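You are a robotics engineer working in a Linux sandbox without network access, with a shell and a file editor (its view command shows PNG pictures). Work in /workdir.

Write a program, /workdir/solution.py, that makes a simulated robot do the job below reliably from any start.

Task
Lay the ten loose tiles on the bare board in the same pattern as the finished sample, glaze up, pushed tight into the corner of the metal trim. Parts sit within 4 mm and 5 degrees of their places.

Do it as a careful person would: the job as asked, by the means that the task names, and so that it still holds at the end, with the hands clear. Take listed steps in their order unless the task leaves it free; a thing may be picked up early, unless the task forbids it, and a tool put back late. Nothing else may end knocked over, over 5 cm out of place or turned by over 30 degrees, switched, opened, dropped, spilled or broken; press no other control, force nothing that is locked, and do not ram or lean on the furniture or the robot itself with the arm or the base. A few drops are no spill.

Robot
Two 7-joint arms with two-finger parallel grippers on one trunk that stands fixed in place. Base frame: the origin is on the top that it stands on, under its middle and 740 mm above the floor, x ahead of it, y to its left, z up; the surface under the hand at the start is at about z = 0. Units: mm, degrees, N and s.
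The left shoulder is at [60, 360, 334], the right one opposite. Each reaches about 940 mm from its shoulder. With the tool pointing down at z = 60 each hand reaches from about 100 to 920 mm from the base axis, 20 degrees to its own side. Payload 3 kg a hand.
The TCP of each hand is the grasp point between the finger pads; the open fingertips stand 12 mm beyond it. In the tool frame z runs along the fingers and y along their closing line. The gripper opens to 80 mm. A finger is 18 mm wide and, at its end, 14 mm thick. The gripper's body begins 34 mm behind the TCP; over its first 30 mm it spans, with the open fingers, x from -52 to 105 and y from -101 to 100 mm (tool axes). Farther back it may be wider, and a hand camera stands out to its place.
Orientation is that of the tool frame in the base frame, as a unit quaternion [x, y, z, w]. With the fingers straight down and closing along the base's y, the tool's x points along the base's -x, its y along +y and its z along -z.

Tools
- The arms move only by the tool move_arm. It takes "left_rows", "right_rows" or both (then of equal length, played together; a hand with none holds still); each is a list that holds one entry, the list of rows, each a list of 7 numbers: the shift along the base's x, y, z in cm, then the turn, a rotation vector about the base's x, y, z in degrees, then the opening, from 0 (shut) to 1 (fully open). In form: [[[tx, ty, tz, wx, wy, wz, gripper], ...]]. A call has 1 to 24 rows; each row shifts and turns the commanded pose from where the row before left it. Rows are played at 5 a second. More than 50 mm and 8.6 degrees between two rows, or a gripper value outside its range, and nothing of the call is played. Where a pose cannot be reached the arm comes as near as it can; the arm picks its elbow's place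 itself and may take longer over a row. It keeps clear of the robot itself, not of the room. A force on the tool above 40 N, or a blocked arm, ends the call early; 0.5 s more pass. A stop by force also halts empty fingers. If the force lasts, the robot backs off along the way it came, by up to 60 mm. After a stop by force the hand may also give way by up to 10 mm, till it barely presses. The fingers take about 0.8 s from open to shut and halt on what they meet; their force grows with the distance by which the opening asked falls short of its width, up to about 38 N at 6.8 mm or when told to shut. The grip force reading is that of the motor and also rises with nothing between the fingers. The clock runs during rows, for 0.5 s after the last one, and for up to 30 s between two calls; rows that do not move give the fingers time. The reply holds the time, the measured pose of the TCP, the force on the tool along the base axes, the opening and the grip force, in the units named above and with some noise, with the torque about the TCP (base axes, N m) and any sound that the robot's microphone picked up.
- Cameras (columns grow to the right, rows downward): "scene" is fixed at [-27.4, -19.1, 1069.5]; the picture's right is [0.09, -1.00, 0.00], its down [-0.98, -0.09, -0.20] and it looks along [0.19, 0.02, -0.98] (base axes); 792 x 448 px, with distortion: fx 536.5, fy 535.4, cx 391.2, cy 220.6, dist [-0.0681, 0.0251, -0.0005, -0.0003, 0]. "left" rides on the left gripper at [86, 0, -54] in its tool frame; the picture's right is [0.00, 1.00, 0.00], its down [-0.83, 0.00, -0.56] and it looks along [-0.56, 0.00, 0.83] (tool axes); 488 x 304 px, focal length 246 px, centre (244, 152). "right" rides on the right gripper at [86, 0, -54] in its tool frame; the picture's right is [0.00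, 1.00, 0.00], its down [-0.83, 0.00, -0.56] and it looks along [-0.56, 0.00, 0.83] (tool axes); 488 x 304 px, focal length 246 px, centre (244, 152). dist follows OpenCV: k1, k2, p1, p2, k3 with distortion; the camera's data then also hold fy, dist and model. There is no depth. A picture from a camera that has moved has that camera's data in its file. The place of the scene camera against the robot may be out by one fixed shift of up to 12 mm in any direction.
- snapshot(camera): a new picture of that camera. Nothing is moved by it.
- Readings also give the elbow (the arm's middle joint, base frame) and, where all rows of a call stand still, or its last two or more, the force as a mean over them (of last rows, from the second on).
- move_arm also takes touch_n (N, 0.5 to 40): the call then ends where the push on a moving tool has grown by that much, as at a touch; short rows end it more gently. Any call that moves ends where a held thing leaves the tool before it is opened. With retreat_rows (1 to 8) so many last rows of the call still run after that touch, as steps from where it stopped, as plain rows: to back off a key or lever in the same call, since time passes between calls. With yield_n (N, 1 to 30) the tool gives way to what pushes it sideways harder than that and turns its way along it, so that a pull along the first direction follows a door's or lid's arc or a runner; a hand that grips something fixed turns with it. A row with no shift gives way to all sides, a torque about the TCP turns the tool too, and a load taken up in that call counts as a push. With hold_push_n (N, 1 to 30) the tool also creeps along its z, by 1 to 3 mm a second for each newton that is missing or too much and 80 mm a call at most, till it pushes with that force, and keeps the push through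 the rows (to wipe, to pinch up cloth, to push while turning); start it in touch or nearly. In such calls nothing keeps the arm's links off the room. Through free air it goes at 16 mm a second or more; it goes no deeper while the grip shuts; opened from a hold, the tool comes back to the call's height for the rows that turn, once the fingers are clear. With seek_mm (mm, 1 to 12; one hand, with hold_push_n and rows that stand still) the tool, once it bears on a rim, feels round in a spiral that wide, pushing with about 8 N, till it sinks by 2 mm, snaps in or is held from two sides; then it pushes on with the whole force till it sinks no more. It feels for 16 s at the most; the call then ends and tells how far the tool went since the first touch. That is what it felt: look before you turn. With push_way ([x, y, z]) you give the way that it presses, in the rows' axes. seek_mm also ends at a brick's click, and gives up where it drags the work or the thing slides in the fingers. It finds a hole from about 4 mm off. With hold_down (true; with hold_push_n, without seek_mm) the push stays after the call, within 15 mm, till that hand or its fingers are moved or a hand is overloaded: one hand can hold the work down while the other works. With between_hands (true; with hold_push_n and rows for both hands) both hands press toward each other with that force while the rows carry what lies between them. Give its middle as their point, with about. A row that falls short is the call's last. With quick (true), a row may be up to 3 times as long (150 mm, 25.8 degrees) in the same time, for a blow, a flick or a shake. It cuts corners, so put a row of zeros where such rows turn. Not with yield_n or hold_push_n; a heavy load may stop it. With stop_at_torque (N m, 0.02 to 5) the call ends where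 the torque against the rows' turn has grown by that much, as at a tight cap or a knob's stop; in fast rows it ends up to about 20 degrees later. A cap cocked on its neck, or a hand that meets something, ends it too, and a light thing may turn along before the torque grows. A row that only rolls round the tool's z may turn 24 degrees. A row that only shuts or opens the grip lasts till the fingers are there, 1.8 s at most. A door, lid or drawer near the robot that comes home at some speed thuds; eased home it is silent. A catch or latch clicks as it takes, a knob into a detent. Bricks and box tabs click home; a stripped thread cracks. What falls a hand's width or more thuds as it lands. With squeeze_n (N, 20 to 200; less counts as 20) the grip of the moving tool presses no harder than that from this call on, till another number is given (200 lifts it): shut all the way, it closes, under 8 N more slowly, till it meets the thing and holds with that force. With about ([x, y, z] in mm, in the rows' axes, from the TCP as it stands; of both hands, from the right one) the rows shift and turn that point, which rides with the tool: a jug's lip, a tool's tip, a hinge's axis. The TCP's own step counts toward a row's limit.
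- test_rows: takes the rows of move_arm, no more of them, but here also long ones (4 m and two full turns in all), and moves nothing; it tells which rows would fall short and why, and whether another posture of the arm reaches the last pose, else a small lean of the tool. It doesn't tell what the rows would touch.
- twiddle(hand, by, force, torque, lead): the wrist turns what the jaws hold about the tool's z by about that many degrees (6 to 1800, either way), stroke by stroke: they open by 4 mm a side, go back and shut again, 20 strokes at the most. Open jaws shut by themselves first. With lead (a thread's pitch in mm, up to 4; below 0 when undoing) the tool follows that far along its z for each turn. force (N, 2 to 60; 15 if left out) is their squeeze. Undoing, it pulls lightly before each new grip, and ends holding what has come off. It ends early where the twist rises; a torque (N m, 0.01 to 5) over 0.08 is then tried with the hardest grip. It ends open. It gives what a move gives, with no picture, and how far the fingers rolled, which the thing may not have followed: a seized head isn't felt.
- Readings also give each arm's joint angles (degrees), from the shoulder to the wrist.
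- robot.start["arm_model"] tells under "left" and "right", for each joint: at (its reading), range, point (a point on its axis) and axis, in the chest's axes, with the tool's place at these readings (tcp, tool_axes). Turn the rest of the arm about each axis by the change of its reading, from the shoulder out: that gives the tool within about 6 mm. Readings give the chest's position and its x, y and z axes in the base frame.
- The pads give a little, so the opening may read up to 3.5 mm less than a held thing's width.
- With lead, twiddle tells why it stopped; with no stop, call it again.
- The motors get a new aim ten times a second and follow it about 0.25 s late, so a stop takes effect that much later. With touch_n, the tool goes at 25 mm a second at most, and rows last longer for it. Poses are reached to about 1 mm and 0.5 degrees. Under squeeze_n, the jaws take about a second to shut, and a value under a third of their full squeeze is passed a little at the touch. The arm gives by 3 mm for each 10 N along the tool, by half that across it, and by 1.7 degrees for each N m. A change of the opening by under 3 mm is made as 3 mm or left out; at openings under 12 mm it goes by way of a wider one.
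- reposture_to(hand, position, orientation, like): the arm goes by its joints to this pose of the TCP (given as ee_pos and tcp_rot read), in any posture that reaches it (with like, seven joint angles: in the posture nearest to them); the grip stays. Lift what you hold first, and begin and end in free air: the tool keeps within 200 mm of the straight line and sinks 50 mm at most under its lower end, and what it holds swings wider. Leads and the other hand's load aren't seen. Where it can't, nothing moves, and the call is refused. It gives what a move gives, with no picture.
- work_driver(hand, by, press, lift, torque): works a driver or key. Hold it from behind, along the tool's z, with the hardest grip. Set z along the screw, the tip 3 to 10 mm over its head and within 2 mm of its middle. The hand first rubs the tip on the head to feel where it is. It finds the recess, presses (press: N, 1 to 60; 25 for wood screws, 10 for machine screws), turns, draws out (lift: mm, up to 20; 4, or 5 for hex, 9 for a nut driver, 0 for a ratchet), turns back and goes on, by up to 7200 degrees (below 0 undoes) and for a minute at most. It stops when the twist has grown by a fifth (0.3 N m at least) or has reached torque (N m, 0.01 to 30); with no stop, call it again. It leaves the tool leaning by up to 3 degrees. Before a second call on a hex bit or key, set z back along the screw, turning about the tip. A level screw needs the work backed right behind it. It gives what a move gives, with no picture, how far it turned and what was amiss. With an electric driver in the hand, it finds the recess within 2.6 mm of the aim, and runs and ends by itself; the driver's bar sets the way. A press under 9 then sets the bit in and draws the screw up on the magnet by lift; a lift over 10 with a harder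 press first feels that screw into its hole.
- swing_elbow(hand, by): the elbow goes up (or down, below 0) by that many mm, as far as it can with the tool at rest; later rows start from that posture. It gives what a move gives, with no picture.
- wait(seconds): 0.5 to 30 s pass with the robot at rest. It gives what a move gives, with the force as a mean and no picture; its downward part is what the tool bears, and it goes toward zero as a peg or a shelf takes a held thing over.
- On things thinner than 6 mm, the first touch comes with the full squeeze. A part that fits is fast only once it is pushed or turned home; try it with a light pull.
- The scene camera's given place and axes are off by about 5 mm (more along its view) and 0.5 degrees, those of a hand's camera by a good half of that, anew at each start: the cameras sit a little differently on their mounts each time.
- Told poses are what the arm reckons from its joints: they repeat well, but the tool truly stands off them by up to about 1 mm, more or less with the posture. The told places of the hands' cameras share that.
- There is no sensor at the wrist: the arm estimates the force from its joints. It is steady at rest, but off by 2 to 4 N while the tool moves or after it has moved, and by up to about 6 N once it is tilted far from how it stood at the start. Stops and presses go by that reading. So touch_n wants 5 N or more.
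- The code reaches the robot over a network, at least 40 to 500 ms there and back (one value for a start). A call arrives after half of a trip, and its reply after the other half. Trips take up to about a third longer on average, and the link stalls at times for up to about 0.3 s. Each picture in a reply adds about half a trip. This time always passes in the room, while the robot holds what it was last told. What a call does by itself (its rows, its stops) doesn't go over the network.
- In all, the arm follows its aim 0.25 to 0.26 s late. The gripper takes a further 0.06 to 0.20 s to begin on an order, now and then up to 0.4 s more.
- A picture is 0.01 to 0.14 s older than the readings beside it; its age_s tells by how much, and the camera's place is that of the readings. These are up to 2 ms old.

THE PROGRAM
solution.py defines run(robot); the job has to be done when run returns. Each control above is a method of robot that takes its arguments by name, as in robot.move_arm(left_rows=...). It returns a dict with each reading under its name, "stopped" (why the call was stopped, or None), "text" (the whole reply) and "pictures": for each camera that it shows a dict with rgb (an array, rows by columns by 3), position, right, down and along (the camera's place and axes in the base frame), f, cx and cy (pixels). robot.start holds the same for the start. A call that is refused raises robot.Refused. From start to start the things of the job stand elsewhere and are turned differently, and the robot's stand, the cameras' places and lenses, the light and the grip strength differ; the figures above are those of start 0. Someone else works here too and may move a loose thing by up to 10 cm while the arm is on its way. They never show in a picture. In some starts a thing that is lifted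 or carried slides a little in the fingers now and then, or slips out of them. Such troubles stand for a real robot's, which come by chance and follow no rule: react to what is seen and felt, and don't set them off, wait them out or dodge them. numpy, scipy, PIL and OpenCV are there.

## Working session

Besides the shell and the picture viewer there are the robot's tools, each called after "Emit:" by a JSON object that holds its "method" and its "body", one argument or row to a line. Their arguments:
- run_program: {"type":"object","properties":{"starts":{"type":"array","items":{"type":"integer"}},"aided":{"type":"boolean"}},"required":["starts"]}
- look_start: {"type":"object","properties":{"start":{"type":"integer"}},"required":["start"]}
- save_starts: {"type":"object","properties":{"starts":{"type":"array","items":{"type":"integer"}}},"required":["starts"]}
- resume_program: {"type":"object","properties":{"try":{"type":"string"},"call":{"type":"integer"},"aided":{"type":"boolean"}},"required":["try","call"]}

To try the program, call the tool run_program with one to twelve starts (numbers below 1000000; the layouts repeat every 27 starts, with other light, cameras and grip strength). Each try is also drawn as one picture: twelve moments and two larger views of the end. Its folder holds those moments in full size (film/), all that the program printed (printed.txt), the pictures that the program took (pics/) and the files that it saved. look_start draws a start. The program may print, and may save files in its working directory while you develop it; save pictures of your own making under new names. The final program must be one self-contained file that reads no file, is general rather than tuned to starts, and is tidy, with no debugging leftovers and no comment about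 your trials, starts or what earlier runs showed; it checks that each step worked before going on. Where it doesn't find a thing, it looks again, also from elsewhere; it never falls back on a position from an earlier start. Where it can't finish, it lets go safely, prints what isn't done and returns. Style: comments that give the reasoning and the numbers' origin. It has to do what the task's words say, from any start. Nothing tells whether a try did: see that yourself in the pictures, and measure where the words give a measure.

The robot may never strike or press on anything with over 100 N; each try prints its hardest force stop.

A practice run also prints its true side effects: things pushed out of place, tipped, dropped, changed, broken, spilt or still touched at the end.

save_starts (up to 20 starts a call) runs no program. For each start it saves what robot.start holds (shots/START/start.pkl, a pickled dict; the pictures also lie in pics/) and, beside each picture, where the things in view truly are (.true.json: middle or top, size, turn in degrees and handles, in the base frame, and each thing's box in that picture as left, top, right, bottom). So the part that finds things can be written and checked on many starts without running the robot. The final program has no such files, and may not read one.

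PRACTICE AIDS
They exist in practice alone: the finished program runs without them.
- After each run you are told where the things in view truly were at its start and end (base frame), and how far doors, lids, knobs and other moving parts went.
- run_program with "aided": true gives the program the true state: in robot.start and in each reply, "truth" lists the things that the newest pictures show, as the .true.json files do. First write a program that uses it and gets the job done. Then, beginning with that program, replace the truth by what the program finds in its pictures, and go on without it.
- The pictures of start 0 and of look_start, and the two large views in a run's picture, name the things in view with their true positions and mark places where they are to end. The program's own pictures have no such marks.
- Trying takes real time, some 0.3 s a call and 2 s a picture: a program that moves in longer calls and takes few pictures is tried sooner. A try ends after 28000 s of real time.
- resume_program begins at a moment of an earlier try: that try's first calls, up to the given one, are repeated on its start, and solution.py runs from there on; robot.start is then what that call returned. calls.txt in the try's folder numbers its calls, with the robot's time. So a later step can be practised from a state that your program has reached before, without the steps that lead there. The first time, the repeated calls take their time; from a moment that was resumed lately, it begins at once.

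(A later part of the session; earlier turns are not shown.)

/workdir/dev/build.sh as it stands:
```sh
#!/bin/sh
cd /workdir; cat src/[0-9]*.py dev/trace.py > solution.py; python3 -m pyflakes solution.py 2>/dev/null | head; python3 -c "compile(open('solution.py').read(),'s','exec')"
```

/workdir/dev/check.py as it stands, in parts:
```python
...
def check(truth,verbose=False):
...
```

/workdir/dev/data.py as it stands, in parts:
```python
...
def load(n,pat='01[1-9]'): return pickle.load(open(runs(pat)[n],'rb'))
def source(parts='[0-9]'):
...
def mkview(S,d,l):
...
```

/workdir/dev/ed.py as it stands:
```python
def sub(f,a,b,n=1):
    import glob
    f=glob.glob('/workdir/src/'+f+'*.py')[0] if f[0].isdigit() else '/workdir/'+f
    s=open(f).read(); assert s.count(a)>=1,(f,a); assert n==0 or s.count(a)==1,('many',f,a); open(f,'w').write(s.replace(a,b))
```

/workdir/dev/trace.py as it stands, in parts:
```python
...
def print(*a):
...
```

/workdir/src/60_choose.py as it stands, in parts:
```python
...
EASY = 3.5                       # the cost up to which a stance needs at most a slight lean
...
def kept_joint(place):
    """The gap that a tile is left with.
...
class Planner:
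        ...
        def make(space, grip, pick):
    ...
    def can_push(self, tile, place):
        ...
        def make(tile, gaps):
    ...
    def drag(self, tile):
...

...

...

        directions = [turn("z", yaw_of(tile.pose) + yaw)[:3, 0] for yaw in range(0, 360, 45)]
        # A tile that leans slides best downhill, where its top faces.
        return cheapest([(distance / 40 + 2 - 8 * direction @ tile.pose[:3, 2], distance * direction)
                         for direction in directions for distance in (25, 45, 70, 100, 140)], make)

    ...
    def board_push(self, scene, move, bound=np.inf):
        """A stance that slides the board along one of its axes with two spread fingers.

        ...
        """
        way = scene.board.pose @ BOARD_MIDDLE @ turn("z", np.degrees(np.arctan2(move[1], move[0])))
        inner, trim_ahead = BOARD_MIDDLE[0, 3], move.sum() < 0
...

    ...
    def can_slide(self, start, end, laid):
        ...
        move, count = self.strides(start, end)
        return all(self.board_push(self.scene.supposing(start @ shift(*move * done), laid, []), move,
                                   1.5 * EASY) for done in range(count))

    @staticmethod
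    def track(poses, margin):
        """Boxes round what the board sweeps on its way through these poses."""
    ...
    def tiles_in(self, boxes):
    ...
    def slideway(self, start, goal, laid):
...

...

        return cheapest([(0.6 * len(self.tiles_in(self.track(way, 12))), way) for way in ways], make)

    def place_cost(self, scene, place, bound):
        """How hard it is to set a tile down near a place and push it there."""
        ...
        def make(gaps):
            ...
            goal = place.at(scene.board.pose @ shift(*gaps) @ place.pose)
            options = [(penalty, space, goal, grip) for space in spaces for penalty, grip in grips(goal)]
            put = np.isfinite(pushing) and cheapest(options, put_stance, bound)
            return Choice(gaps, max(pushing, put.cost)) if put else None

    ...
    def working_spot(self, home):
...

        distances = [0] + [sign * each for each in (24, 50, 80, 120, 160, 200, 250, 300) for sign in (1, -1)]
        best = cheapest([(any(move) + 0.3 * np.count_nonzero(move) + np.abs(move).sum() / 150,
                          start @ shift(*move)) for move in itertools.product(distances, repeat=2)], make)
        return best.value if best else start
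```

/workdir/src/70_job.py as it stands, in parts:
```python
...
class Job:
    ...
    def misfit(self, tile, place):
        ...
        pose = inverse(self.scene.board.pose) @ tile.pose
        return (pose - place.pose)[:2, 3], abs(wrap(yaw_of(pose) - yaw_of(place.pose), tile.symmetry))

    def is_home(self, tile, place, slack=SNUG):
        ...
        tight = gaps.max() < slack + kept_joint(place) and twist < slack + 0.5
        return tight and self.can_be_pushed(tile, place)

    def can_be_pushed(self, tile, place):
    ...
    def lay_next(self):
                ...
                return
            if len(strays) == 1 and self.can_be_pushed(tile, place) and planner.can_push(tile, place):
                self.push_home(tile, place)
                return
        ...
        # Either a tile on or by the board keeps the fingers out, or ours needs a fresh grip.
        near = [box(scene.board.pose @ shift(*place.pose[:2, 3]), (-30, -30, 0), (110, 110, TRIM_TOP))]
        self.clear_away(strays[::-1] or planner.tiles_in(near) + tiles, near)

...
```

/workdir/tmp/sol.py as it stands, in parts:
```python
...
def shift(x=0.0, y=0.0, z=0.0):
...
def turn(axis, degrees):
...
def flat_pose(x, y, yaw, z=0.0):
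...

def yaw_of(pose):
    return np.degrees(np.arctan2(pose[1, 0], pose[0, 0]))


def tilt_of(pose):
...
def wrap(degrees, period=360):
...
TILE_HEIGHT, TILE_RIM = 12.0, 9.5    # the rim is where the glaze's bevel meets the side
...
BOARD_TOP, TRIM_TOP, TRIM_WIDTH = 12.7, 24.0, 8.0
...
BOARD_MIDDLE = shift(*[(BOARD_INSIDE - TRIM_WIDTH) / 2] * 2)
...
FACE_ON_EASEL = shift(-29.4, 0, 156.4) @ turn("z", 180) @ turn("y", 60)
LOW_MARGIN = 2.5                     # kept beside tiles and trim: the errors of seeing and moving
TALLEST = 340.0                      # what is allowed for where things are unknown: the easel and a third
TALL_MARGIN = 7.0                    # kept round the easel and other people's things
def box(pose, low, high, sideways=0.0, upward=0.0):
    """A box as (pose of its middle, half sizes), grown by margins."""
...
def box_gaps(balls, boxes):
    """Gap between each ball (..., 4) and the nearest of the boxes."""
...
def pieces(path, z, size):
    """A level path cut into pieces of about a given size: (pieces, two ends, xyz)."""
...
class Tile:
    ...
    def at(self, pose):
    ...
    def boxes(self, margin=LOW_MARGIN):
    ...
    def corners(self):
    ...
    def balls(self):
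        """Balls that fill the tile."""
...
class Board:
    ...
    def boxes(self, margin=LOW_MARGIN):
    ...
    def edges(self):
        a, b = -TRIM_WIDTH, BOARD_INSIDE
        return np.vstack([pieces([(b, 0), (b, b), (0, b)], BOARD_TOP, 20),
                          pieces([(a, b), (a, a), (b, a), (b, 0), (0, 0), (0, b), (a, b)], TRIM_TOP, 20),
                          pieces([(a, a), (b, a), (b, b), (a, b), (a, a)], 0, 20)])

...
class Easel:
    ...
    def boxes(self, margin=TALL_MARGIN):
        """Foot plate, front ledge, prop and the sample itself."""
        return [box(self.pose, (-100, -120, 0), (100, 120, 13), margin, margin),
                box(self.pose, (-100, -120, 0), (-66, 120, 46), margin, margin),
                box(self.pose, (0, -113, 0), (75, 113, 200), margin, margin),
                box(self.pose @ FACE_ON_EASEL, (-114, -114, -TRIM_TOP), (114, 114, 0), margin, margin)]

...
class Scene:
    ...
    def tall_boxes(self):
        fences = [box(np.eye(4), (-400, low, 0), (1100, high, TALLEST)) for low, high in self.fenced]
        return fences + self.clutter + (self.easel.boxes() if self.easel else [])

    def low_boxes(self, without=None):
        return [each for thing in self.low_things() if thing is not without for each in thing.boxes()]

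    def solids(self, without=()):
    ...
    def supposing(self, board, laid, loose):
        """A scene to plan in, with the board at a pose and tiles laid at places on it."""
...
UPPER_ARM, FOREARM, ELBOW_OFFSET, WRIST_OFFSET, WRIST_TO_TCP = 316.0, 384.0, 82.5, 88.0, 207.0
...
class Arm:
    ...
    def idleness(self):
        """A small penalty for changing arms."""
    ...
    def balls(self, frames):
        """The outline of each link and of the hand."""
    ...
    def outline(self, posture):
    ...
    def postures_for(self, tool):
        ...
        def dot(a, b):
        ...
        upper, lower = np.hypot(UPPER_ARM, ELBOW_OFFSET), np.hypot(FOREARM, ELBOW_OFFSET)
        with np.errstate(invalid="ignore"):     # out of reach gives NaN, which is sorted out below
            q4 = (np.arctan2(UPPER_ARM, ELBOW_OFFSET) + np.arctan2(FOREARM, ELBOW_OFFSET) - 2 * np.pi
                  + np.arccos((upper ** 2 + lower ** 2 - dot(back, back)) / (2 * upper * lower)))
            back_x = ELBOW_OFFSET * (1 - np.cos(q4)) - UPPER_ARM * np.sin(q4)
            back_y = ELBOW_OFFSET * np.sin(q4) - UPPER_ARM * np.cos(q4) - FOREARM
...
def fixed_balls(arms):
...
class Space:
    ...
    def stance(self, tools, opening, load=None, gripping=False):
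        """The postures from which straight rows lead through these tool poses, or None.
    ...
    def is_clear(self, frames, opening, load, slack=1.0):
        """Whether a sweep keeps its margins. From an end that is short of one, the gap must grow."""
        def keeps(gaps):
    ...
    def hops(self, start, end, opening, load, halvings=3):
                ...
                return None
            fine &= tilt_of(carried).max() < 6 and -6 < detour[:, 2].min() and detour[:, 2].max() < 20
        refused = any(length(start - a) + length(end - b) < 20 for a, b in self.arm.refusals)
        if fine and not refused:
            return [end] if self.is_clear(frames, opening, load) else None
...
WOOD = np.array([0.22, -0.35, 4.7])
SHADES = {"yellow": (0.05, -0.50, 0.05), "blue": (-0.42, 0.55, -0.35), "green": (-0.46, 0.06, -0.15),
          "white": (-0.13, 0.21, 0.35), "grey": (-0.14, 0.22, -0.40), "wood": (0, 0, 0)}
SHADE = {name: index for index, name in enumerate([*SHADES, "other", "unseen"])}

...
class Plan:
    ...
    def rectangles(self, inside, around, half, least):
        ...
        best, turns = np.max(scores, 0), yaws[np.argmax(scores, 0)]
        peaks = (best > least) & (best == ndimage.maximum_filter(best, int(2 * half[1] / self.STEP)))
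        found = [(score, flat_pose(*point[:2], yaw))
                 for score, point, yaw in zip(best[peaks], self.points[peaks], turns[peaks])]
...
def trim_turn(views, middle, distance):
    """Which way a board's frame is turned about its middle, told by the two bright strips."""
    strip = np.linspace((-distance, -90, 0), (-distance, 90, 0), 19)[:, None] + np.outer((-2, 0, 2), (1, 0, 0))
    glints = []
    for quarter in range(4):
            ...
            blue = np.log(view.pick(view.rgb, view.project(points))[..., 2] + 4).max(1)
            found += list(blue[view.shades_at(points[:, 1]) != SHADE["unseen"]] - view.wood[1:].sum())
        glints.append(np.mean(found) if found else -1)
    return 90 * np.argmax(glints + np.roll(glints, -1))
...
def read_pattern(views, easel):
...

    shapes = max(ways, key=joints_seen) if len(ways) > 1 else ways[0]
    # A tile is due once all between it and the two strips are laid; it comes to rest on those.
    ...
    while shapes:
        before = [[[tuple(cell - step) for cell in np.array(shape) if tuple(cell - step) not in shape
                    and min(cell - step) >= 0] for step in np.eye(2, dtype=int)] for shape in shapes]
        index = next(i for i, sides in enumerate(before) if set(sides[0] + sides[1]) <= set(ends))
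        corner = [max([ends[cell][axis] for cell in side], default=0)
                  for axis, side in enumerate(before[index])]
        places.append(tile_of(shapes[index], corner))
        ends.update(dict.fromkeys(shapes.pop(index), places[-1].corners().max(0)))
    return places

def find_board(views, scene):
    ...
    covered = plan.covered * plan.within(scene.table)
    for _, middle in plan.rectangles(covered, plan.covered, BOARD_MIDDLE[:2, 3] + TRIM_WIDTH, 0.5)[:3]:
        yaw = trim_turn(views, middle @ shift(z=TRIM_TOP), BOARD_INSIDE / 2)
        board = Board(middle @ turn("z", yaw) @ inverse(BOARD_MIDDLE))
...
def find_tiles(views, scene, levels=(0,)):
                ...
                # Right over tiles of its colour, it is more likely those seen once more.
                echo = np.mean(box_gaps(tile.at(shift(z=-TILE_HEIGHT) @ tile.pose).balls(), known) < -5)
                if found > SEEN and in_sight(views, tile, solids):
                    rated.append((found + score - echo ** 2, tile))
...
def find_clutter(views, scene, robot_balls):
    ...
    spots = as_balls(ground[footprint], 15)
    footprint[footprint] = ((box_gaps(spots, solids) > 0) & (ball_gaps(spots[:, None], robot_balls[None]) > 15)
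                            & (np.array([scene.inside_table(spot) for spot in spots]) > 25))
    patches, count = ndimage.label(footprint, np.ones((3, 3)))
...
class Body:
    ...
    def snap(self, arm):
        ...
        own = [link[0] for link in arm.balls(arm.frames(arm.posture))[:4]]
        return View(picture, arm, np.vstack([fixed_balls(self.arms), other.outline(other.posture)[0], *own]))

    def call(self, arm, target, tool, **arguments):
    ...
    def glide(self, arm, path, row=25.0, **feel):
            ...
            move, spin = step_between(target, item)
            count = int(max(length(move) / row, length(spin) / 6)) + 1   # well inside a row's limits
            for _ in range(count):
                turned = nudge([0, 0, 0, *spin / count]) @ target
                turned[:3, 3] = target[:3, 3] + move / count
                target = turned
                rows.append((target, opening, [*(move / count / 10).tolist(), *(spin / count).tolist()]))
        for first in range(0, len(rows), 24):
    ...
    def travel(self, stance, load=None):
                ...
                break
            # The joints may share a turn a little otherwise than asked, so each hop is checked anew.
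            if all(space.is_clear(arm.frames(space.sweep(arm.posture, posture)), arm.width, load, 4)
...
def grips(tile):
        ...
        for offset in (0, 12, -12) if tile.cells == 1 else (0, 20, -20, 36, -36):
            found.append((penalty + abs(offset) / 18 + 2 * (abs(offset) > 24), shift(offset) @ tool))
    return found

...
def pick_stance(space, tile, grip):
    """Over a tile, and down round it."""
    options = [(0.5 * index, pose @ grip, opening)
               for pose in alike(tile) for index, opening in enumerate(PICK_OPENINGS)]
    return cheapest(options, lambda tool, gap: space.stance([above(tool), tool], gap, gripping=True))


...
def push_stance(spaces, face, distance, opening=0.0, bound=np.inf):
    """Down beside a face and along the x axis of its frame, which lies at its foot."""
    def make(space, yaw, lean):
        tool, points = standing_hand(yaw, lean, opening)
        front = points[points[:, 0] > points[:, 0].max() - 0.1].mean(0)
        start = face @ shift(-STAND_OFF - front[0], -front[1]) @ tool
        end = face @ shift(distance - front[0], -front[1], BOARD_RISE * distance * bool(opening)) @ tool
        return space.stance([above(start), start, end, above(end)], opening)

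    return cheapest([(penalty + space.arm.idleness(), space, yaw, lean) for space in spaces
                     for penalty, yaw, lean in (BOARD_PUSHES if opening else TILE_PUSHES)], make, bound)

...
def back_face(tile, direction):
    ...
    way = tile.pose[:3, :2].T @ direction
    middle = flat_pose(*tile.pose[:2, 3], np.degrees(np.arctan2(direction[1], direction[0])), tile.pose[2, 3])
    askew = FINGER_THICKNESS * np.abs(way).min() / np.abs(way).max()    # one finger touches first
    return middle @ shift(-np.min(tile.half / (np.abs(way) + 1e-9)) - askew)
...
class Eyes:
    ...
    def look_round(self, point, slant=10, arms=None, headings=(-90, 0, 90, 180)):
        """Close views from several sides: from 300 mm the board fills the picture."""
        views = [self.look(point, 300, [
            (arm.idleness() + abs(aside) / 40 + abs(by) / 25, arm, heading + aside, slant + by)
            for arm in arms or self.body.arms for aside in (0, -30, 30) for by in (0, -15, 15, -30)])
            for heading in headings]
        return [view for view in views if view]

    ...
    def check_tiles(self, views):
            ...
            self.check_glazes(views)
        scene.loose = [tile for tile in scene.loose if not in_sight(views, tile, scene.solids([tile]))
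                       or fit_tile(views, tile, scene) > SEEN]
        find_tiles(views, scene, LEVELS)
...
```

```bash
cd /workdir && cat > tmp/e2.py <<'E'
import sys; sys.path.insert(0,'dev')
from ed import sub
sub('10','# what is allowed for where things are unknown: the easel and a third',"# allowed for where things are unknown: the easel and a third")
sub('10','''        return np.vstack([pieces([(b, 0), (b, b), (0, b)], BOARD_TOP, 20),
                          pieces([(a, b), (a, a), (b, a), (b, 0), (0, 0), (0, b), (a, b)], TRIM_TOP, 20),
''','''        trim = [(a, b), (a, a), (b, a), (b, 0), (0, 0), (0, b), (a, b)]
        return np.vstack([pieces([(b, 0), (b, b), (0, b)], BOARD_TOP, 20),
                          pieces(trim, TRIM_TOP, 20),
''')
sub('10','''        return [box(self.pose, (-100, -120, 0), (100, 120, 13), margin, margin),''','''        face = self.pose @ FACE_ON_EASEL
        return [box(self.pose, (-100, -120, 0), (100, 120, 13), margin, margin),''')
sub('10','box(self.pose @ FACE_ON_EASEL, (-114','box(face, (-114')
sub('10','''(1100, high, TALLEST)) for low''','''(1100, high, TALLEST))
                  for low''')
sub('10','''if thing is not without for each in thing.boxes()]''','''if thing is not without
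                for each in thing.boxes()]''')
sub('20','''        with np.errstate(invalid="ignore"): ''','''        folded = np.arctan2(UPPER_ARM, ELBOW_OFFSET) + np.arctan2(FOREARM, ELBOW_OFFSET) - 2 * np.pi
        with np.errstate(invalid="ignore"): ''')
sub('20','''            q4 = (np.arctan2(UPPER_ARM, ELBOW_OFFSET) + np.arctan2(FOREARM, ELBOW_OFFSET) - 2 * np.pi
                  + np.arccos((upper ** 2 + lower ** 2 - dot(back, back)) / (2 * upper * lower)))
''','''            q4 = folded + np.arccos((upper ** 2 + lower ** 2 - dot(back, back)) / 2 / upper / lower)
''')
sub('30','From an end that is short of one, the gap must grow.','From an end short of one, the gap must grow.')
sub('30','''            fine &= tilt_of(carried).max() < 6 and -6 < detour[:, 2].min() and detour[:, 2].max() < 20
''','''            fine &= tilt_of(carried).max() < 6
            fine &= -6 < detour[:, 2].min() and detour[:, 2].max() < 20
''')
sub('40','''SHADES = {"yellow": (0.05, -0.50, 0.05), "blue": (-0.42, 0.55, -0.35), "green": (-0.46, 0.06, -0.15),
          "white": (-0.13, 0.21, 0.35), "grey"''','''SHADES = {"yellow": (0.05, -0.50, 0.05), "blue": (-0.42, 0.55, -0.35),
          "green": (-0.46, 0.06, -0.15), "white": (-0.13, 0.21, 0.35),
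          "grey"''')
sub('45','''        peaks = (best > least) & (best == ndimage.maximum_filter(best, int(2 * half[1] / self.STEP)))
''','''        width = int(2 * half[1] / self.STEP)
        peaks = (best > least) & (best == ndimage.maximum_filter(best, width))
''')
sub('45','''    strip = np.linspace((-distance, -90, 0), (-distance, 90, 0), 19)[:, None] + np.outer((-2, 0, 2), (1, 0, 0))
''','''    strip = [[(across - distance, along, 0) for across in (-2, 0, 2)]
             for along in range(-90, 91, 10)]
''')
sub('45','''            found += list(blue[view.shades_at(points[:, 1]) != SHADE["unseen"]] - view.wood[1:].sum())
''','''            seen = view.shades_at(points[:, 1]) != SHADE["unseen"]
            found += list(blue[seen] - view.wood[1:].sum())
''')
sub('45','''        before = [[[tuple(cell - step) for cell in np.array(shape) if tuple(cell - step) not in shape
                    and min(cell - step) >= 0] for step in np.eye(2, dtype=int)] for shape in shapes]
        index = next(i for i, sides in enumerate(before) if set(sides[0] + sides[1]) <= set(ends))
        corner = [max([ends[cell][axis] for cell in side], default=0)
                  for axis, side in enumerate(before[index])]
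        places.append(tile_of(shapes[index], corner))
        ends.update(dict.fromkeys(shapes.pop(index), places[-1].corners().max(0)))
''','''        shape = next(each for each in shapes if before(each, 0) | before(each, 1) <= set(ends))
        corner = [max([ends[cell][axis] for cell in before(shape, axis)], default=0)
                  for axis in (0, 1)]
        places.append(tile_of(shape, corner))
        ends.update(dict.fromkeys(shape, places[-1].corners().max(0)))
        shapes.remove(shape)
''')
sub('45','''    shapes = max(ways, key=joints_seen)''','''    def before(shape, axis):
        cells = {(row - (axis == 0), column - (axis == 1)) for row, column in shape}
        return (cells & set(colours)) - set(shape)

    shapes = max(ways, key=joints_seen)''')
sub('45','''    for _, middle in plan.rectangles(covered, plan.covered, BOARD_MIDDLE[:2, 3] + TRIM_WIDTH, 0.5)[:3]:
''','''    half = BOARD_MIDDLE[:2, 3] + TRIM_WIDTH
    for _, middle in plan.rectangles(covered, plan.covered, half, 0.5)[:3]:
''')
sub('45','''                echo = np.mean(box_gaps(tile.at(shift(z=-TILE_HEIGHT) @ tile.pose).balls(), known) < -5)
''','''                below = tile.at(shift(z=-TILE_HEIGHT) @ tile.pose)
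                echo = np.mean(box_gaps(below.balls(), known) < -5)
''')
sub('45','''((box_gaps(spots, solids) > 0) & (ball_gaps''','''((box_gaps(spots, solids) > 0)
                            & (ball_gaps''')
sub('50','''        return View(picture, arm, np.vstack([fixed_balls(self.arms), other.outline(other.posture)[0], *own]))
''','''        robot_balls = np.vstack([fixed_balls(self.arms), other.outline(other.posture)[0], *own])
        return View(picture, arm, robot_balls)
''')
sub('50','''+ 1   # well inside a row's limits''','''+ 1  # inside a row's limits''')
sub('50','''            for _ in range(count):
                turned''','''            step = (np.r_[move / 10, spin] / count).tolist()            # rows are in cm
            for _ in range(count):
                turned''')
sub('50','''[*(move / count / 10).tolist(), *(spin / count).tolist()]))''','''step))''')
sub('50','''a little otherwise than asked, so each hop is checked anew.''','''otherwise than asked, so each hop is checked anew.''')
sub('55','''            found.append((penalty + abs(offset) / 18 + 2 * (abs(offset) > 24), shift(offset) @ tool))
''','''            lopsided = abs(offset) / 18 + 2 * (abs(offset) > 24)
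            found.append((penalty + lopsided, shift(offset) @ tool))
''')
sub('55','''    options = [(0.5 * index, pose @ grip, opening)
               for pose in alike(tile) for index, opening in enumerate(PICK_OPENINGS)]
    return cheapest(options, lambda tool, gap: space.stance([above(tool), tool], gap, gripping=True))
''','''    def make(tool, opening):
        return space.stance([above(tool), tool], opening, gripping=True)

    return cheapest([(0.5 * index, pose @ grip, opening)
                     for pose in alike(tile) for index, opening in enumerate(PICK_OPENINGS)], make)
''')
sub('55','''    """Down beside a face and along the x axis of its frame, which lies at its foot."""
''','''    """Down beside a face and along the x axis of its frame, which lies at its foot.

    Shut fingers push a tile, spread ones the board.
    """
    pushes, rise = (BOARD_PUSHES, BOARD_RISE * distance) if opening else (TILE_PUSHES, 0)

''')
sub('55','BOARD_RISE * distance * bool(opening))','rise)')
sub('55','in (BOARD_PUSHES if opening else TILE_PUSHES)]','in pushes]')
sub('55','''    middle = flat_pose(*tile.pose[:2, 3], np.degrees(np.arctan2(direction[1], direction[0])), tile.pose[2, 3])
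''','''    middle = shift(*tile.pose[:3, 3]) @ turn("z", bearing(direction))
''')
sub('00','''def yaw_of(pose):
    return np.degrees(np.arctan2(pose[1, 0], pose[0, 0]))
''','''def bearing(vector):
    return np.degrees(np.arctan2(vector[1], vector[0]))


def yaw_of(pose):
    return bearing(pose[:, 0])
''')
sub('60','turn("z", np.degrees(np.arctan2(move[1], move[0])))','turn("z", bearing(move))')
sub('58','''        views = [self.look(point, 300, [
            (arm.idleness() + abs(aside) / 40 + abs(by) / 25, arm, heading + aside, slant + by)
            for arm in arms or self.body.arms for aside in (0, -30, 30) for by in (0, -15, 15, -30)])
            for heading in headings]
''','''        ways = list(itertools.product(arms or self.body.arms, (0, -30, 30), (0, -15, 15, -30)))
        views = [self.look(point, 300, [(arm.idleness() + abs(aside) / 40 + abs(by) / 25, arm,
                                         heading + aside, slant + by) for arm, aside, by in ways])
                 for heading in headings]
''')
sub('58','''[tile for tile in scene.loose if not in_sight(views''','''[tile for tile in scene.loose
                       if not in_sight(views''')
sub('60','''        directions = [turn("z", yaw_of(tile.pose) + yaw)[:3, 0] for yaw in range(0, 360, 45)]
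''','''        units = [turn("z", yaw_of(tile.pose) + yaw)[:3, 0] for yaw in range(0, 360, 45)]
''')
sub('60','''[(distance / 40 + 2 - 8 * direction @ tile.pose[:3, 2], distance * direction)
                         for direction in directions for distance''','''[(distance / 40 + 2 - 8 * unit @ tile.pose[:3, 2], distance * unit)
                         for unit in units for distance''')
sub('60','''        return all(self.board_push(self.scene.supposing(start @ shift(*move * done), laid, []), move,
                                   1.5 * EASY) for done in range(count))
''','''        stages = [start @ shift(*move * done) for done in range(count)]
        return all(self.board_push(self.scene.supposing(pose, laid, []), move, 1.5 * EASY)
                   for pose in stages)
''')
sub('60','''        return cheapest([(0.6 * len(self.tiles_in(self.track(way, 12))), way) for way in ways], make)
''','''        return cheapest([(0.6 * len(self.tiles_in(self.track(way, 12))), way)
                         for way in ways], make)
''')
sub('60','''[(penalty, space, goal, grip) for space in spaces for penalty''','''[(penalty, space, goal, grip)
                       for space in spaces for penalty''')
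sub('60','''        distances = [0] + [sign * each for each in (24, 50, 80, 120, 160, 200, 250, 300) for sign in (1, -1)]
''','''        distances = [0, *np.outer((24, 50, 80, 120, 160, 200, 250, 300), (1, -1)).ravel()]
        moves = itertools.product(distances, repeat=2)
''')
sub('60','for move in itertools.product(distances, repeat=2)], make)','for move in moves], make)')
sub('70','''        return (pose - place.pose)[:2, 3], abs(wrap(yaw_of(pose) - yaw_of(place.pose), tile.symmetry))
''','''        twist = wrap(yaw_of(pose) - yaw_of(place.pose), tile.symmetry)
        return (pose - place.pose)[:2, 3], abs(twist)
''')
sub('70','''            if len(strays) == 1 and self.can_be_pushed(tile, place) and planner.can_push(tile, place):
''','''            if len(strays) == 1 and self.is_lined_up(tile, place) and planner.can_push(tile, place):
''')
sub('70','can_be_pushed','is_lined_up',0)
sub('70','''        near = [box(scene.board.pose @ shift(*place.pose[:2, 3]), (-30, -30, 0), (110, 110, TRIM_TOP))]
''','''        middle = scene.board.pose @ shift(*place.pose[:2, 3])
        near = [box(middle, (-30, -30, 0), (110, 110, TRIM_TOP))]
''')
E
python3 tmp/e2.py && awk 'length>100 {print FILENAME":"FNR": "$0}' src/*.py; sh dev/build.sh; cat > tmp/c7.py <<'E'
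import sys; sys.path.insert(0,'dev')
from data import *
import numpy as np
S=source()
d=load(209,'024'); L=d['log'][:16]; views=[mkview(S,d,l) for l in L]
for v,l in zip(views,L): v.arm.mount=next(x for x in d['log'][30:] if x['hand']==l['hand'])['mount']
e=S.find_easel(views); print([(p.colour[0],*p.pose[:2,3].round(1).tolist(),S.kept_joint(p)) for p in S.read_pattern(views,e)])
E
python3 tmp/c7.py
```

```text
[('y', 25.5, 25.5, 0.0), ('w', 102.5, 25.5, 0.0), ('w', 51.5, 76.5, 0.0), ('b', 25.5, 127.5, 0.0), ('b', 25.5, 178.5, 1.0), ('g', 76.5, 153.5, 0.0), ('g', 128.5, 102.5, 0.0), ('g', 179.5, 51.5, 0.0), ('y', 179.5, 128.5, 0.0), ('w', 153.5, 179.5, 1.0)]
```

```bash
cd /workdir && cat src/[0-9]*.py > solution.py && python3 -c "
import importlib.util,sys; sys.dont_write_bytecode=True
s=importlib.util.spec_from_file_location('s','solution.py'); m=importlib.util.module_from_spec(s); s.loader.exec_module(m); print(m.run)"; wc -l solution.py; cat > dev/paste.py <<'E'
"""check pasted end truth: start bx0 by0 | bx by byaw | ten times: colour x y yaw"""
import sys,numpy as np
from check import check
N=dict(y='yellow',w='white',b='blue',g='green')
for line in sys.stdin:
    if not line.strip(): continue
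    a,b,c=line.split('|'); a=a.split(); b=list(map(float,b.split())); c=c.split()
    T=[dict(name='board',centre=b[:2],yaw=b[2])]+[dict(name=N[k]+' tile',centre=list(map(float,c[3*i:3*i+2])),yaw=float(c[3*i+2])) for i,k in enumerate('ywwbbgggyw')]
    print(a[0],check(T),'board moved %.0f'%np.hypot(b[0]-float(a[1]),b[1]-float(a[2])))
E
```

```text
<function run at 0x7f5191a363e0>
2309 solution.py
```

Emit:
{"method": "run_program", "body": {
  "starts": [1011,1012,1013,1014,1015,1016,1017,1018,1020,1022,1023,1003]
}}

```text
start 1011: the program ran to its end; ended at 797 s after 438 calls; force stops 0; side effects: none; picture: runs/025_start1011/film.png
truly, at the start (base frame, mm): bare backer board middle [291.0, -106.0, 12.0], turned -94.0 degrees; yellow square tile middle [487.0, -374.0, 6.0], turned -40.0 degrees; white oblong tile middle [352.0, 67.0, 6.0], turned -12.0 degrees; white oblong tile middle [304.0, -408.0, 6.0], turned -12.0 degrees; blue square tile middle [466.0, 154.0, 6.0], turned -150.0 degrees; blue square tile middle [169.0, -520.0, 6.0], turned 161.0 degrees; green oblong tile middle [189.0, 269.0, 6.0], turned -179.0 degrees; green oblong tile middle [346.0, -284.0, 6.0], turned -8.0 degrees; green oblong tile middle [182.0, 101.0, 6.0], turned 167.0 degrees; yellow square tile middle [293.0, 246.0, 6.0], turned 81.0 degrees; white oblong tile middle [100.0, -181.0, 6.0], turned 86.0 degrees; tile sample middle [593.0, -117.0, 127.0], turned -104.0 degrees
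truly, at the end (base frame, mm): bare backer board middle [291.0, -105.0, 12.0], turned -93.0 degrees; yellow square tile middle [216.0, -124.0, 19.0], turned 87.0 degrees; white oblong tile middle [299.0, -26.0, 19.0], turned -3.0 degrees; white oblong tile middle [238.0, -177.0, 19.0], turned -4.0 degrees; blue square tile middle [369.0, -133.0, 19.0], turned -3.0 degrees; blue square tile middle [366.0, -184.0, 19.0], turned -93.0 degrees; green oblong tile middle [220.0, -47.0, 19.0], turned -93.0 degrees; green oblong tile middle [317.0, -155.0, 19.0], turned 87.0 degrees; green oblong tile middle [268.0, -101.0, 19.0], turned 87.0 degrees; yellow square tile middle [375.0, -30.0, 19.0], turned 87.0 degrees; white oblong tile middle [347.0, -80.0, 19.0], turned -3.0 degrees
Looking again: a tile slipped out of the fingers.
All tiles lie tight in the sample's pattern.

start 1012: the program ran to its end; ended at 1099 s after 695 calls; force stops 0; side effects: none; picture: runs/025_start1012/film.png
truly, at the start (base frame, mm): bare backer board middle [247.0, 372.0, 12.0], turned -93.0 degrees; yellow square tile middle [432.0, 292.0, 6.0], turned -95.0 degrees; white oblong tile middle [86.0, 784.0, 6.0], turned 167.0 degrees; white oblong tile middle [176.0, -25.0, 6.0], turned 63.0 degrees; blue square tile middle [431.0, 481.0, 6.0], turned 138.0 degrees; blue square tile middle [536.0, 258.0, 6.0], turned 105.0 degrees; green oblong tile middle [246.0, 802.0, 6.0], turned 79.0 degrees; green oblong tile middle [287.0, 186.0, 6.0], turned -179.0 degrees; green oblong tile middle [317.0, 591.0, 6.0], turned 17.0 degrees; yellow square tile middle [191.0, 543.0, 6.0], turned -119.0 degrees; white oblong tile middle [588.0, 139.0, 6.0], turned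 109.0 degrees; tile sample middle [598.0, 480.0, 127.0], turned -91.0 degrees; red wing handle middle [370.0, -180.0, 13.0], turned -82.0 degrees
truly, at the end (base frame, mm): bare backer board middle [253.0, 368.0, 12.0], turned -93.0 degrees; yellow square tile middle [337.0, 443.0, 19.0], turned -93.0 degrees; white oblong tile middle [308.0, 393.0, 19.0], turned -3.0 degrees; white oblong tile middle [200.0, 295.0, 19.0], turned -2.0 degrees; blue square tile middle [331.0, 341.0, 19.0], turned -3.0 degrees; blue square tile middle [328.0, 290.0, 19.0], turned 177.0 degrees; green oblong tile middle [230.0, 371.0, 19.0], turned -93.0 degrees; green oblong tile middle [278.0, 317.0, 19.0], turned -93.0 degrees; green oblong tile middle [181.0, 424.0, 19.0], turned -93.0 degrees; yellow square tile middle [177.0, 348.0, 19.0], turned 87.0 degrees; white oblong tile middle [260.0, 447.0, 19.0], turned 177.0 degrees
All tiles lie tight in the sample's pattern.

start 1013: the program ran to its end; ended at 699 s after 427 calls; force stops 0; side effects: none; picture: runs/025_start1013/film.png
truly, at the start (base frame, mm): bare backer board middle [306.0, 151.0, 12.0], turned -179.0 degrees; yellow square tile middle [486.0, -32.0, 6.0], turned -64.0 degrees; white oblong tile middle [276.0, 373.0, 6.0], turned 3.0 degrees; white oblong tile middle [408.0, -261.0, 6.0], turned -90.0 degrees; blue square tile middle [383.0, 328.0, 6.0], turned -166.0 degrees; blue square tile middle [116.0, -14.0, 6.0], turned -9.0 degrees; green oblong tile middle [397.0, 564.0, 6.0], turned 129.0 degrees; green oblong tile middle [350.0, -85.0, 6.0], turned -35.0 degrees; green oblong tile middle [214.0, 547.0, 6.0], turned 62.0 degrees; yellow square tile middle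 [457.0, 457.0, 6.0], turned 65.0 degrees; white oblong tile middle [205.0, -243.0, 6.0], turned -179.0 degrees; tile sample middle [559.0, 250.0, 127.0], turned -97.0 degrees
truly, at the end (base frame, mm): bare backer board middle [306.0, 151.0, 12.0], turned -179.0 degrees; yellow square tile middle [386.0, 72.0, 19.0], turned -179.0 degrees; white oblong tile middle [230.0, 200.0, 19.0], turned 90.0 degrees; white oblong tile middle [385.0, 149.0, 19.0], turned -89.0 degrees; blue square tile middle [284.0, 71.0, 19.0], turned -89.0 degrees; blue square tile middle [232.0, 70.0, 19.0], turned 1.0 degrees; green oblong tile middle [308.0, 174.0, 19.0], turned -179.0 degrees; green oblong tile middle [258.0, 121.0, 19.0], turned 1.0 degrees; green oblong tile middle [359.0, 225.0, 19.0], turned 1.0 degrees; yellow square tile middle [282.0, 224.0, 19.0], turned 1.0 degrees; white oblong tile middle [335.0, 97.0, 19.0], turned -89.0 degrees
All tiles lie tight in the sample's pattern.

start 1014: the program ran to its end; ended at 886 s after 483 calls; force stops 0; side effects: none; picture: runs/025_start1014/film.png
truly, at the start (base frame, mm): bare backer board middle [245.0, -131.0, 12.0], turned -86.0 degrees; yellow square tile middle [522.0, -238.0, 6.0], turned 150.0 degrees; white oblong tile middle [327.0, 75.0, 6.0], turned 126.0 degrees; white oblong tile middle [354.0, -403.0, 6.0], turned 95.0 degrees; blue square tile middle [185.0, 74.0, 6.0], turned 85.0 degrees; blue square tile middle [500.0, -379.0, 6.0], turned 146.0 degrees; green oblong tile middle [272.0, 302.0, 6.0], turned -88.0 degrees; green oblong tile middle [241.0, -302.0, 6.0], turned 9.0 degrees; green oblong tile middle [125.0, 177.0, 6.0], turned 3.0 degrees; yellow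 square tile middle [371.0, 256.0, 6.0], turned -155.0 degrees; white oblong tile middle [198.0, -560.0, 6.0], turned 44.0 degrees; tile sample middle [581.0, -42.0, 127.0], turned -86.0 degrees
truly, at the end (base frame, mm): bare backer board middle [245.0, -130.0, 12.0], turned -86.0 degrees; yellow square tile middle [319.0, -45.0, 19.0], turned -176.0 degrees; white oblong tile middle [242.0, -51.0, 19.0], turned 4.0 degrees; white oblong tile middle [297.0, -98.0, 19.0], turned 4.0 degrees; blue square tile middle [326.0, -147.0, 19.0], turned 4.0 degrees; blue square tile middle [330.0, -199.0, 19.0], turned -176.0 degrees; green oblong tile middle [222.0, -129.0, 19.0], turned 94.0 degrees; green oblong tile middle [277.0, -176.0, 19.0], turned 94.0 degrees; green oblong tile middle [167.0, -82.0, 19.0], turned 94.0 degrees; yellow square tile middle [173.0, -158.0, 19.0], turned 4.0 degrees; white oblong tile middle [200.0, -209.0, 19.0], turned 4.0 degrees
Looking again: a tile slipped out of the fingers.
Looking again: a tile slipped out of the fingers.
All tiles lie tight in the sample's pattern.

start 1015: the program ran to its end; ended at 947 s after 459 calls; force stops 0; side effects: none; picture: runs/025_start1015/film.png
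truly, at the start (base frame, mm): bare backer board middle [297.0, 474.0, 12.0], turned -94.0 degrees; yellow square tile middle [515.0, 228.0, 6.0], turned -67.0 degrees; white oblong tile middle [365.0, 796.0, 6.0], turned 79.0 degrees; white oblong tile middle [271.0, 200.0, 6.0], turned -1.0 degrees; blue square tile middle [347.0, 669.0, 6.0], turned -145.0 degrees; green oblong tile middle [484.0, 759.0, 6.0], turned 123.0 degrees; green oblong tile middle [371.0, 278.0, 6.0], turned 6.0 degrees; green oblong tile middle [193.0, 792.0, 6.0], turned -21.0 degrees; yellow square tile middle [109.0, 566.0, 6.0], turned -40.0 degrees; white oblong tile middle [428.0, 64.0, 6.0], turned 122.0 degrees; red wing handle middle [370.0, -80.0, 13.0], turned -82.0 degrees; blue wing handle middle [420.0, -190.0, 13.0], turned -82.0 degrees; valve actuator middle [340.0, -170.0, 28.0], turned -90.0 degrees
truly, at the end (base frame, mm): bare backer board middle [297.0, 478.0, 12.0], turned -95.0 degrees; yellow square tile middle [383.0, 551.0, 19.0], turned -95.0 degrees; white oblong tile middle [306.0, 557.0, 19.0], turned -5.0 degrees; white oblong tile middle [242.0, 408.0, 19.0], turned -5.0 degrees; blue square tile middle [374.0, 449.0, 19.0], turned 175.0 degrees; blue square tile middle [371.0, 398.0, 19.0], turned -95.0 degrees; green oblong tile middle [274.0, 482.0, 19.0], turned 85.0 degrees; green oblong tile middle [321.0, 427.0, 19.0], turned 85.0 degrees; green oblong tile middle [227.0, 537.0, 19.0], turned -95.0 degrees; yellow square tile middle [221.0, 460.0, 19.0], turned -5.0 degrees; white oblong tile middle [353.0, 502.0, 19.0], turned 175.0 degrees
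All tiles lie tight in the sample's pattern.

start 1016: the program ran to its end; ended at 947 s after 527 calls; force stops 0; side effects: none; picture: runs/025_start1016/film.png
truly, at the start (base frame, mm): bare backer board middle [275.0, 455.0, 12.0], turned -85.0 degrees; yellow square tile middle [335.0, 287.0, 6.0], turned 3.0 degrees; white oblong tile middle [189.0, 652.0, 6.0], turned -59.0 degrees; white oblong tile middle [581.0, 323.0, 6.0], turned 21.0 degrees; blue square tile middle [479.0, 881.0, 6.0], turned 27.0 degrees; blue square tile middle [489.0, 188.0, 6.0], turned 170.0 degrees; green oblong tile middle [444.0, 679.0, 6.0], turned 90.0 degrees; green oblong tile middle [213.0, 254.0, 6.0], turned 6.0 degrees; green oblong tile middle [173.0, 810.0, 6.0], turned 51.0 degrees; yellow square tile middle [299.0, 862.0, 6.0], turned 68.0 degrees; white oblong tile middle [198.0, 108.0, 6.0], turned 102.0 degrees; tile sample middle [600.0, 506.0, 127.0], turned -91.0 degrees; red wing handle middle [370.0, -80.0, 13.0], turned -82.0 degrees; valve actuator middle [340.0, -170.0, 28.0], turned -90.0 degrees; blue wing handle middle [420.0, -190.0, 13.0], turned -82.0 degrees; valve actuator middle [270.0, -105.0, 28.0], turned -90.0 degrees
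truly, at the end (base frame, mm): bare backer board middle [273.0, 460.0, 12.0], turned -87.0 degrees; yellow square tile middle [200.0, 433.0, 19.0], turned 93.0 degrees; white oblong tile middle [271.0, 540.0, 19.0], turned -177.0 degrees; white oblong tile middle [228.0, 383.0, 19.0], turned 3.0 degrees; blue square tile middle [354.0, 442.0, 19.0], turned 3.0 degrees; blue square tile middle [357.0, 391.0, 19.0], turned 3.0 degrees; green oblong tile middle [250.0, 462.0, 19.0], turned 93.0 degrees; green oblong tile middle [196.0, 510.0, 19.0], turned 93.0 degrees; green oblong tile middle [304.0, 414.0, 19.0], turned 93.0 degrees; yellow square tile middle [348.0, 544.0, 19.0], turned 3.0 degrees; white oblong tile middle [325.0, 492.0, 19.0], turned -177.0 degrees
All tiles lie tight in the sample's pattern.

start 1017: the program ran to its end; ended at 892 s after 455 calls; force stops 0; side effects: none; picture: runs/025_start1017/film.png
truly, at the start (base frame, mm): bare backer board middle [270.0, -154.0, 12.0], turned -95.0 degrees; yellow square tile middle [355.0, -330.0, 6.0], turned -1.0 degrees; white oblong tile middle [448.0, 149.0, 6.0], turned -65.0 degrees; white oblong tile middle [240.0, -347.0, 6.0], turned 30.0 degrees; blue square tile middle [306.0, 80.0, 6.0], turned -148.0 degrees; blue square tile middle [533.0, -291.0, 6.0], turned -83.0 degrees; green oblong tile middle [287.0, 332.0, 6.0], turned 8.0 degrees; green oblong tile middle [257.0, -476.0, 6.0], turned -23.0 degrees; green oblong tile middle [172.0, 21.0, 6.0], turned 7.0 degrees; white oblong tile middle [468.0, -413.0, 6.0], turned 79.0 degrees; tile sample middle [581.0, -89.0, 127.0], turned -109.0 degrees
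truly, at the end (base frame, mm): bare backer board middle [270.0, -154.0, 12.0], turned -95.0 degrees; yellow square tile middle [357.0, -82.0, 19.0], turned -5.0 degrees; white oblong tile middle [280.0, -75.0, 19.0], turned 175.0 degrees; white oblong tile middle [215.0, -225.0, 19.0], turned -5.0 degrees; blue square tile middle [348.0, -183.0, 19.0], turned -5.0 degrees; blue square tile middle [344.0, -235.0, 19.0], turned -5.0 degrees; green oblong tile middle [248.0, -149.0, 19.0], turned 85.0 degrees; green oblong tile middle [201.0, -94.0, 19.0], turned 85.0 degrees; green oblong tile middle [295.0, -205.0, 19.0], turned 85.0 degrees; yellow square tile middle [195.0, -171.0, 19.0], turned -95.0 degrees; white oblong tile middle [327.0, -130.0, 19.0], turned -5.0 degrees
Looking again: no clear way to carry the yellow square tile.
Looking again: no clear way to carry the yellow square tile.
All tiles lie tight in the sample's pattern.

start 1018: the program ran to its end; ended at 913 s after 525 calls; force stops 0; side effects: none; picture: runs/025_start1018/film.png
truly, at the start (base frame, mm): bare backer board middle [191.0, -13.0, 12.0], turned -175.0 degrees; yellow square tile middle [299.0, -237.0, 6.0], turned 107.0 degrees; white oblong tile middle [254.0, 169.0, 6.0], turned 4.0 degrees; white oblong tile middle [395.0, -224.0, 6.0], turned -81.0 degrees; blue square tile middle [375.0, 119.0, 6.0], turned -73.0 degrees; blue square tile middle [402.0, 19.0, 6.0], turned 110.0 degrees; green oblong tile middle [389.0, 281.0, 6.0], turned 36.0 degrees; green oblong tile middle [170.0, -233.0, 6.0], turned 22.0 degrees; green oblong tile middle [216.0, 287.0, 6.0], turned -15.0 degrees; yellow square tile middle [452.0, 396.0, 6.0],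 turned -63.0 degrees; white oblong tile middle [247.0, -422.0, 6.0], turned -1.0 degrees; tile sample middle [597.0, -19.0, 127.0], turned -85.0 degrees
truly, at the end (base frame, mm): bare backer board middle [193.0, -13.0, 12.0], turned -175.0 degrees; yellow square tile middle [279.0, -85.0, 19.0], turned -85.0 degrees; white oblong tile middle [226.0, -64.0, 19.0], turned 95.0 degrees; white oblong tile middle [272.0, -8.0, 19.0], turned -85.0 degrees; blue square tile middle [177.0, -94.0, 19.0], turned 5.0 degrees; blue square tile middle [127.0, -99.0, 19.0], turned 5.0 degrees; green oblong tile middle [193.0, 10.0, 19.0], turned -175.0 degrees; green oblong tile middle [147.0, -45.0, 19.0], turned 5.0 degrees; green oblong tile middle [240.0, 66.0, 19.0], turned 5.0 degrees; yellow square tile middle [163.0, 59.0, 19.0], turned -175.0 degrees; white oblong tile middle [115.0, 30.0, 19.0], turned 95.0 degrees
Looking again: the blue square tile isn't where it should be.
All tiles lie tight in the sample's pattern.

start 1020: the program ran to its end; ended at 997 s after 497 calls; force stops 0; side effects: none; picture: runs/025_start1020/film.png
truly, at the start (base frame, mm): bare backer board middle [283.0, 478.0, 12.0], turned -90.0 degrees; yellow square tile middle [362.0, 281.0, 6.0], turned 20.0 degrees; white oblong tile middle [549.0, 703.0, 6.0], turned 96.0 degrees; white oblong tile middle [133.0, 178.0, 6.0], turned 24.0 degrees; blue square tile middle [320.0, 657.0, 6.0], turned -128.0 degrees; blue square tile middle [167.0, 26.0, 6.0], turned 178.0 degrees; green oblong tile middle [419.0, 793.0, 6.0], turned 52.0 degrees; green oblong tile middle [248.0, 282.0, 6.0], turned -18.0 degrees; green oblong tile middle [210.0, 772.0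, 6.0], turned -16.0 degrees; yellow square tile middle [154.0, 662.0, 6.0], turned -48.0 degrees; white oblong tile middle [446.0, 168.0, 6.0], turned -48.0 degrees; tile sample middle [610.0, 467.0, 127.0], turned -99.0 degrees; red wing handle middle [370.0, -80.0, 13.0], turned -82.0 degrees; valve actuator middle [270.0, -105.0, 28.0], turned -90.0 degrees; valve actuator middle [340.0, -170.0, 28.0], turned -90.0 degrees; blue wing handle middle [420.0, -190.0, 13.0], turned -82.0 degrees
truly, at the end (base frame, mm): bare backer board middle [289.0, 482.0, 12.0], turned -90.0 degrees; yellow square tile middle [215.0, 459.0, 19.0], turned 0.0 degrees; white oblong tile middle [343.0, 511.0, 19.0], turned -180.0 degrees; white oblong tile middle [241.0, 408.0, 19.0], turned -180.0 degrees; blue square tile middle [369.0, 460.0, 19.0], turned -180.0 degrees; blue square tile middle [369.0, 408.0, 19.0], turned 0.0 degrees; green oblong tile middle [318.0, 434.0, 19.0], turned 90.0 degrees; green oblong tile middle [215.0, 536.0, 19.0], turned 90.0 degrees; green oblong tile middle [266.0, 485.0, 19.0], turned 90.0 degrees; yellow square tile middle [369.0, 562.0, 19.0], turned -90.0 degrees; white oblong tile middle [292.0, 562.0, 19.0], turned 0.0 degrees
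Looking again: no clear way to carry the white oblong tile.
All tiles lie tight in the sample's pattern.

start 1022: the program ran to its end; ended at 1265 s after 752 calls; force stops 0; side effects: none; picture: runs/025_start1022/film.png
truly, at the start (base frame, mm): bare backer board middle [283.0, 378.0, 12.0], turned -90.0 degrees; yellow square tile middle [429.0, 203.0, 6.0], turned 42.0 degrees; white oblong tile middle [405.0, 847.0, 6.0], turned -141.0 degrees; white oblong tile middle [389.0, 53.0, 6.0], turned 21.0 degrees; blue square tile middle [350.0, 593.0, 6.0], turned -162.0 degrees; blue square tile middle [222.0, -58.0, 6.0], turned 146.0 degrees; green oblong tile middle [113.0, 714.0, 6.0], turned -11.0 degrees; green oblong tile middle [225.0, 190.0, 6.0], turned 18.0 degrees; green oblong tile middle [176.0, 589.0, 6.0], turned 79.0 degrees; yellow square tile middle [447.0, 615.0, 6.0], turned -158.0 degrees; white oblong tile middle [229.0, 74.0, 6.0], turned 159.0 degrees
truly, at the end (base frame, mm): bare backer board middle [285.0, 374.0, 12.0], turned -91.0 degrees; yellow square tile middle [366.0, 452.0, 19.0], turned 179.0 degrees; white oblong tile middle [234.0, 300.0, 19.0], turned -1.0 degrees; white oblong tile middle [340.0, 402.0, 19.0], turned 179.0 degrees; blue square tile middle [363.0, 299.0, 19.0], turned -1.0 degrees; blue square tile middle [364.0, 350.0, 19.0], turned -1.0 degrees; green oblong tile middle [211.0, 428.0, 19.0], turned 89.0 degrees; green oblong tile middle [312.0, 324.0, 19.0], turned 89.0 degrees; green oblong tile middle [262.0, 376.0, 19.0], turned -91.0 degrees; yellow square tile middle [210.0, 351.0, 19.0], turned 89.0 degrees; white oblong tile middle [289.0, 454.0, 19.0],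 turned 179.0 degrees
Looking again: the right hand didn't get down.
All tiles lie tight in the sample's pattern.

start 1023: the program ran to its end; ended at 1008 s after 551 calls; force stops 0; side effects: none; picture: runs/025_start1023/film.png
truly, at the start (base frame, mm): bare backer board middle [206.0, -112.0, 12.0], turned 178.0 degrees; yellow square tile middle [429.0, -118.0, 6.0], turned 112.0 degrees; white oblong tile middle [271.0, 91.0, 6.0], turned -166.0 degrees; white oblong tile middle [242.0, -297.0, 6.0], turned 3.0 degrees; blue square tile middle [370.0, 209.0, 6.0], turned 71.0 degrees; blue square tile middle [528.0, -273.0, 6.0], turned -144.0 degrees; green oblong tile middle [286.0, 352.0, 6.0], turned 87.0 degrees; green oblong tile middle [379.0, -243.0, 6.0], turned -94.0 degrees; green oblong tile middle [56.0, 148.0, 6.0], turned -135.0 degrees; yellow square tile middle [432.0, 36.0, 6.0], turned -90.0 degrees; white oblong tile middle [359.0, -438.0, 6.0], turned -48.0 degrees; tile sample middle [616.0, -76.0, 127.0], turned -84.0 degrees
truly, at the end (base frame, mm): bare backer board middle [210.0, -113.0, 12.0], turned 178.0 degrees; yellow square tile middle [287.0, -195.0, 19.0], turned -92.0 degrees; white oblong tile middle [290.0, -118.0, 19.0], turned -92.0 degrees; white oblong tile middle [237.0, -168.0, 19.0], turned 88.0 degrees; blue square tile middle [185.0, -192.0, 19.0], turned 88.0 degrees; blue square tile middle [134.0, -190.0, 19.0], turned 88.0 degrees; green oblong tile middle [214.0, -90.0, 19.0], turned 178.0 degrees; green oblong tile middle [161.0, -140.0, 19.0], turned 178.0 degrees; green oblong tile middle [267.0, -41.0, 19.0], turned 178.0 degrees; yellow square tile middle [190.0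, -38.0, 19.0], turned -2.0 degrees; white oblong tile middle [138.0, -62.0, 19.0], turned 88.0 degrees
Looking again: a tile slipped out of the fingers.
Looking again: a tile slipped out of the fingers.
Looking again: the left hand fell short.
All tiles lie tight in the sample's pattern.

start 1003: the program ran to its end; ended at 774 s after 438 calls; force stops 0; side effects: none; picture: runs/025_start1003/film.png
truly, at the start (base frame, mm): bare backer board middle [335.0, -154.0, 12.0], turned -180.0 degrees; yellow square tile middle [512.0, -342.0, 6.0], turned -24.0 degrees; white oblong tile middle [314.0, 293.0, 6.0], turned -131.0 degrees; white oblong tile middle [229.0, -422.0, 6.0], turned -5.0 degrees; blue square tile middle [169.0, 28.0, 6.0], turned 94.0 degrees; blue square tile middle [417.0, -400.0, 6.0], turned 146.0 degrees; green oblong tile middle [305.0, -321.0, 6.0], turned -4.0 degrees; green oblong tile middle [474.0, 77.0, 6.0], turned 36.0 degrees; yellow square tile middle [274.0, 95.0, 6.0], turned -15.0 degrees; white oblong tile middle [313.0, -513.0, 6.0], turned 26.0 degrees; tile sample middle [617.0, -114.0, 127.0], turned -91.0 degrees
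truly, at the end (base frame, mm): bare backer board middle [335.0, -154.0, 12.0], turned -180.0 degrees; yellow square tile middle [312.0, -80.0, 19.0], turned 90.0 degrees; white oblong tile middle [415.0, -157.0, 19.0], turned -90.0 degrees; white oblong tile middle [260.0, -105.0, 19.0], turned 90.0 degrees; blue square tile middle [313.0, -234.0, 19.0], turned 90.0 degrees; blue square tile middle [260.0, -234.0, 19.0], turned -180.0 degrees; green oblong tile middle [389.0, -80.0, 19.0], turned 0.0 degrees; green oblong tile middle [287.0, -183.0, 19.0], turned -180.0 degrees; green oblong tile middle [338.0, -131.0, 19.0], turned 0.0 degrees; yellow square tile middle [415.0, -234.0, 19.0], turned 90.0 degrees; white oblong tile middle [364.0, -208.0, 19.0], turned 90.0 degrees
All tiles lie tight in the sample's pattern.
```

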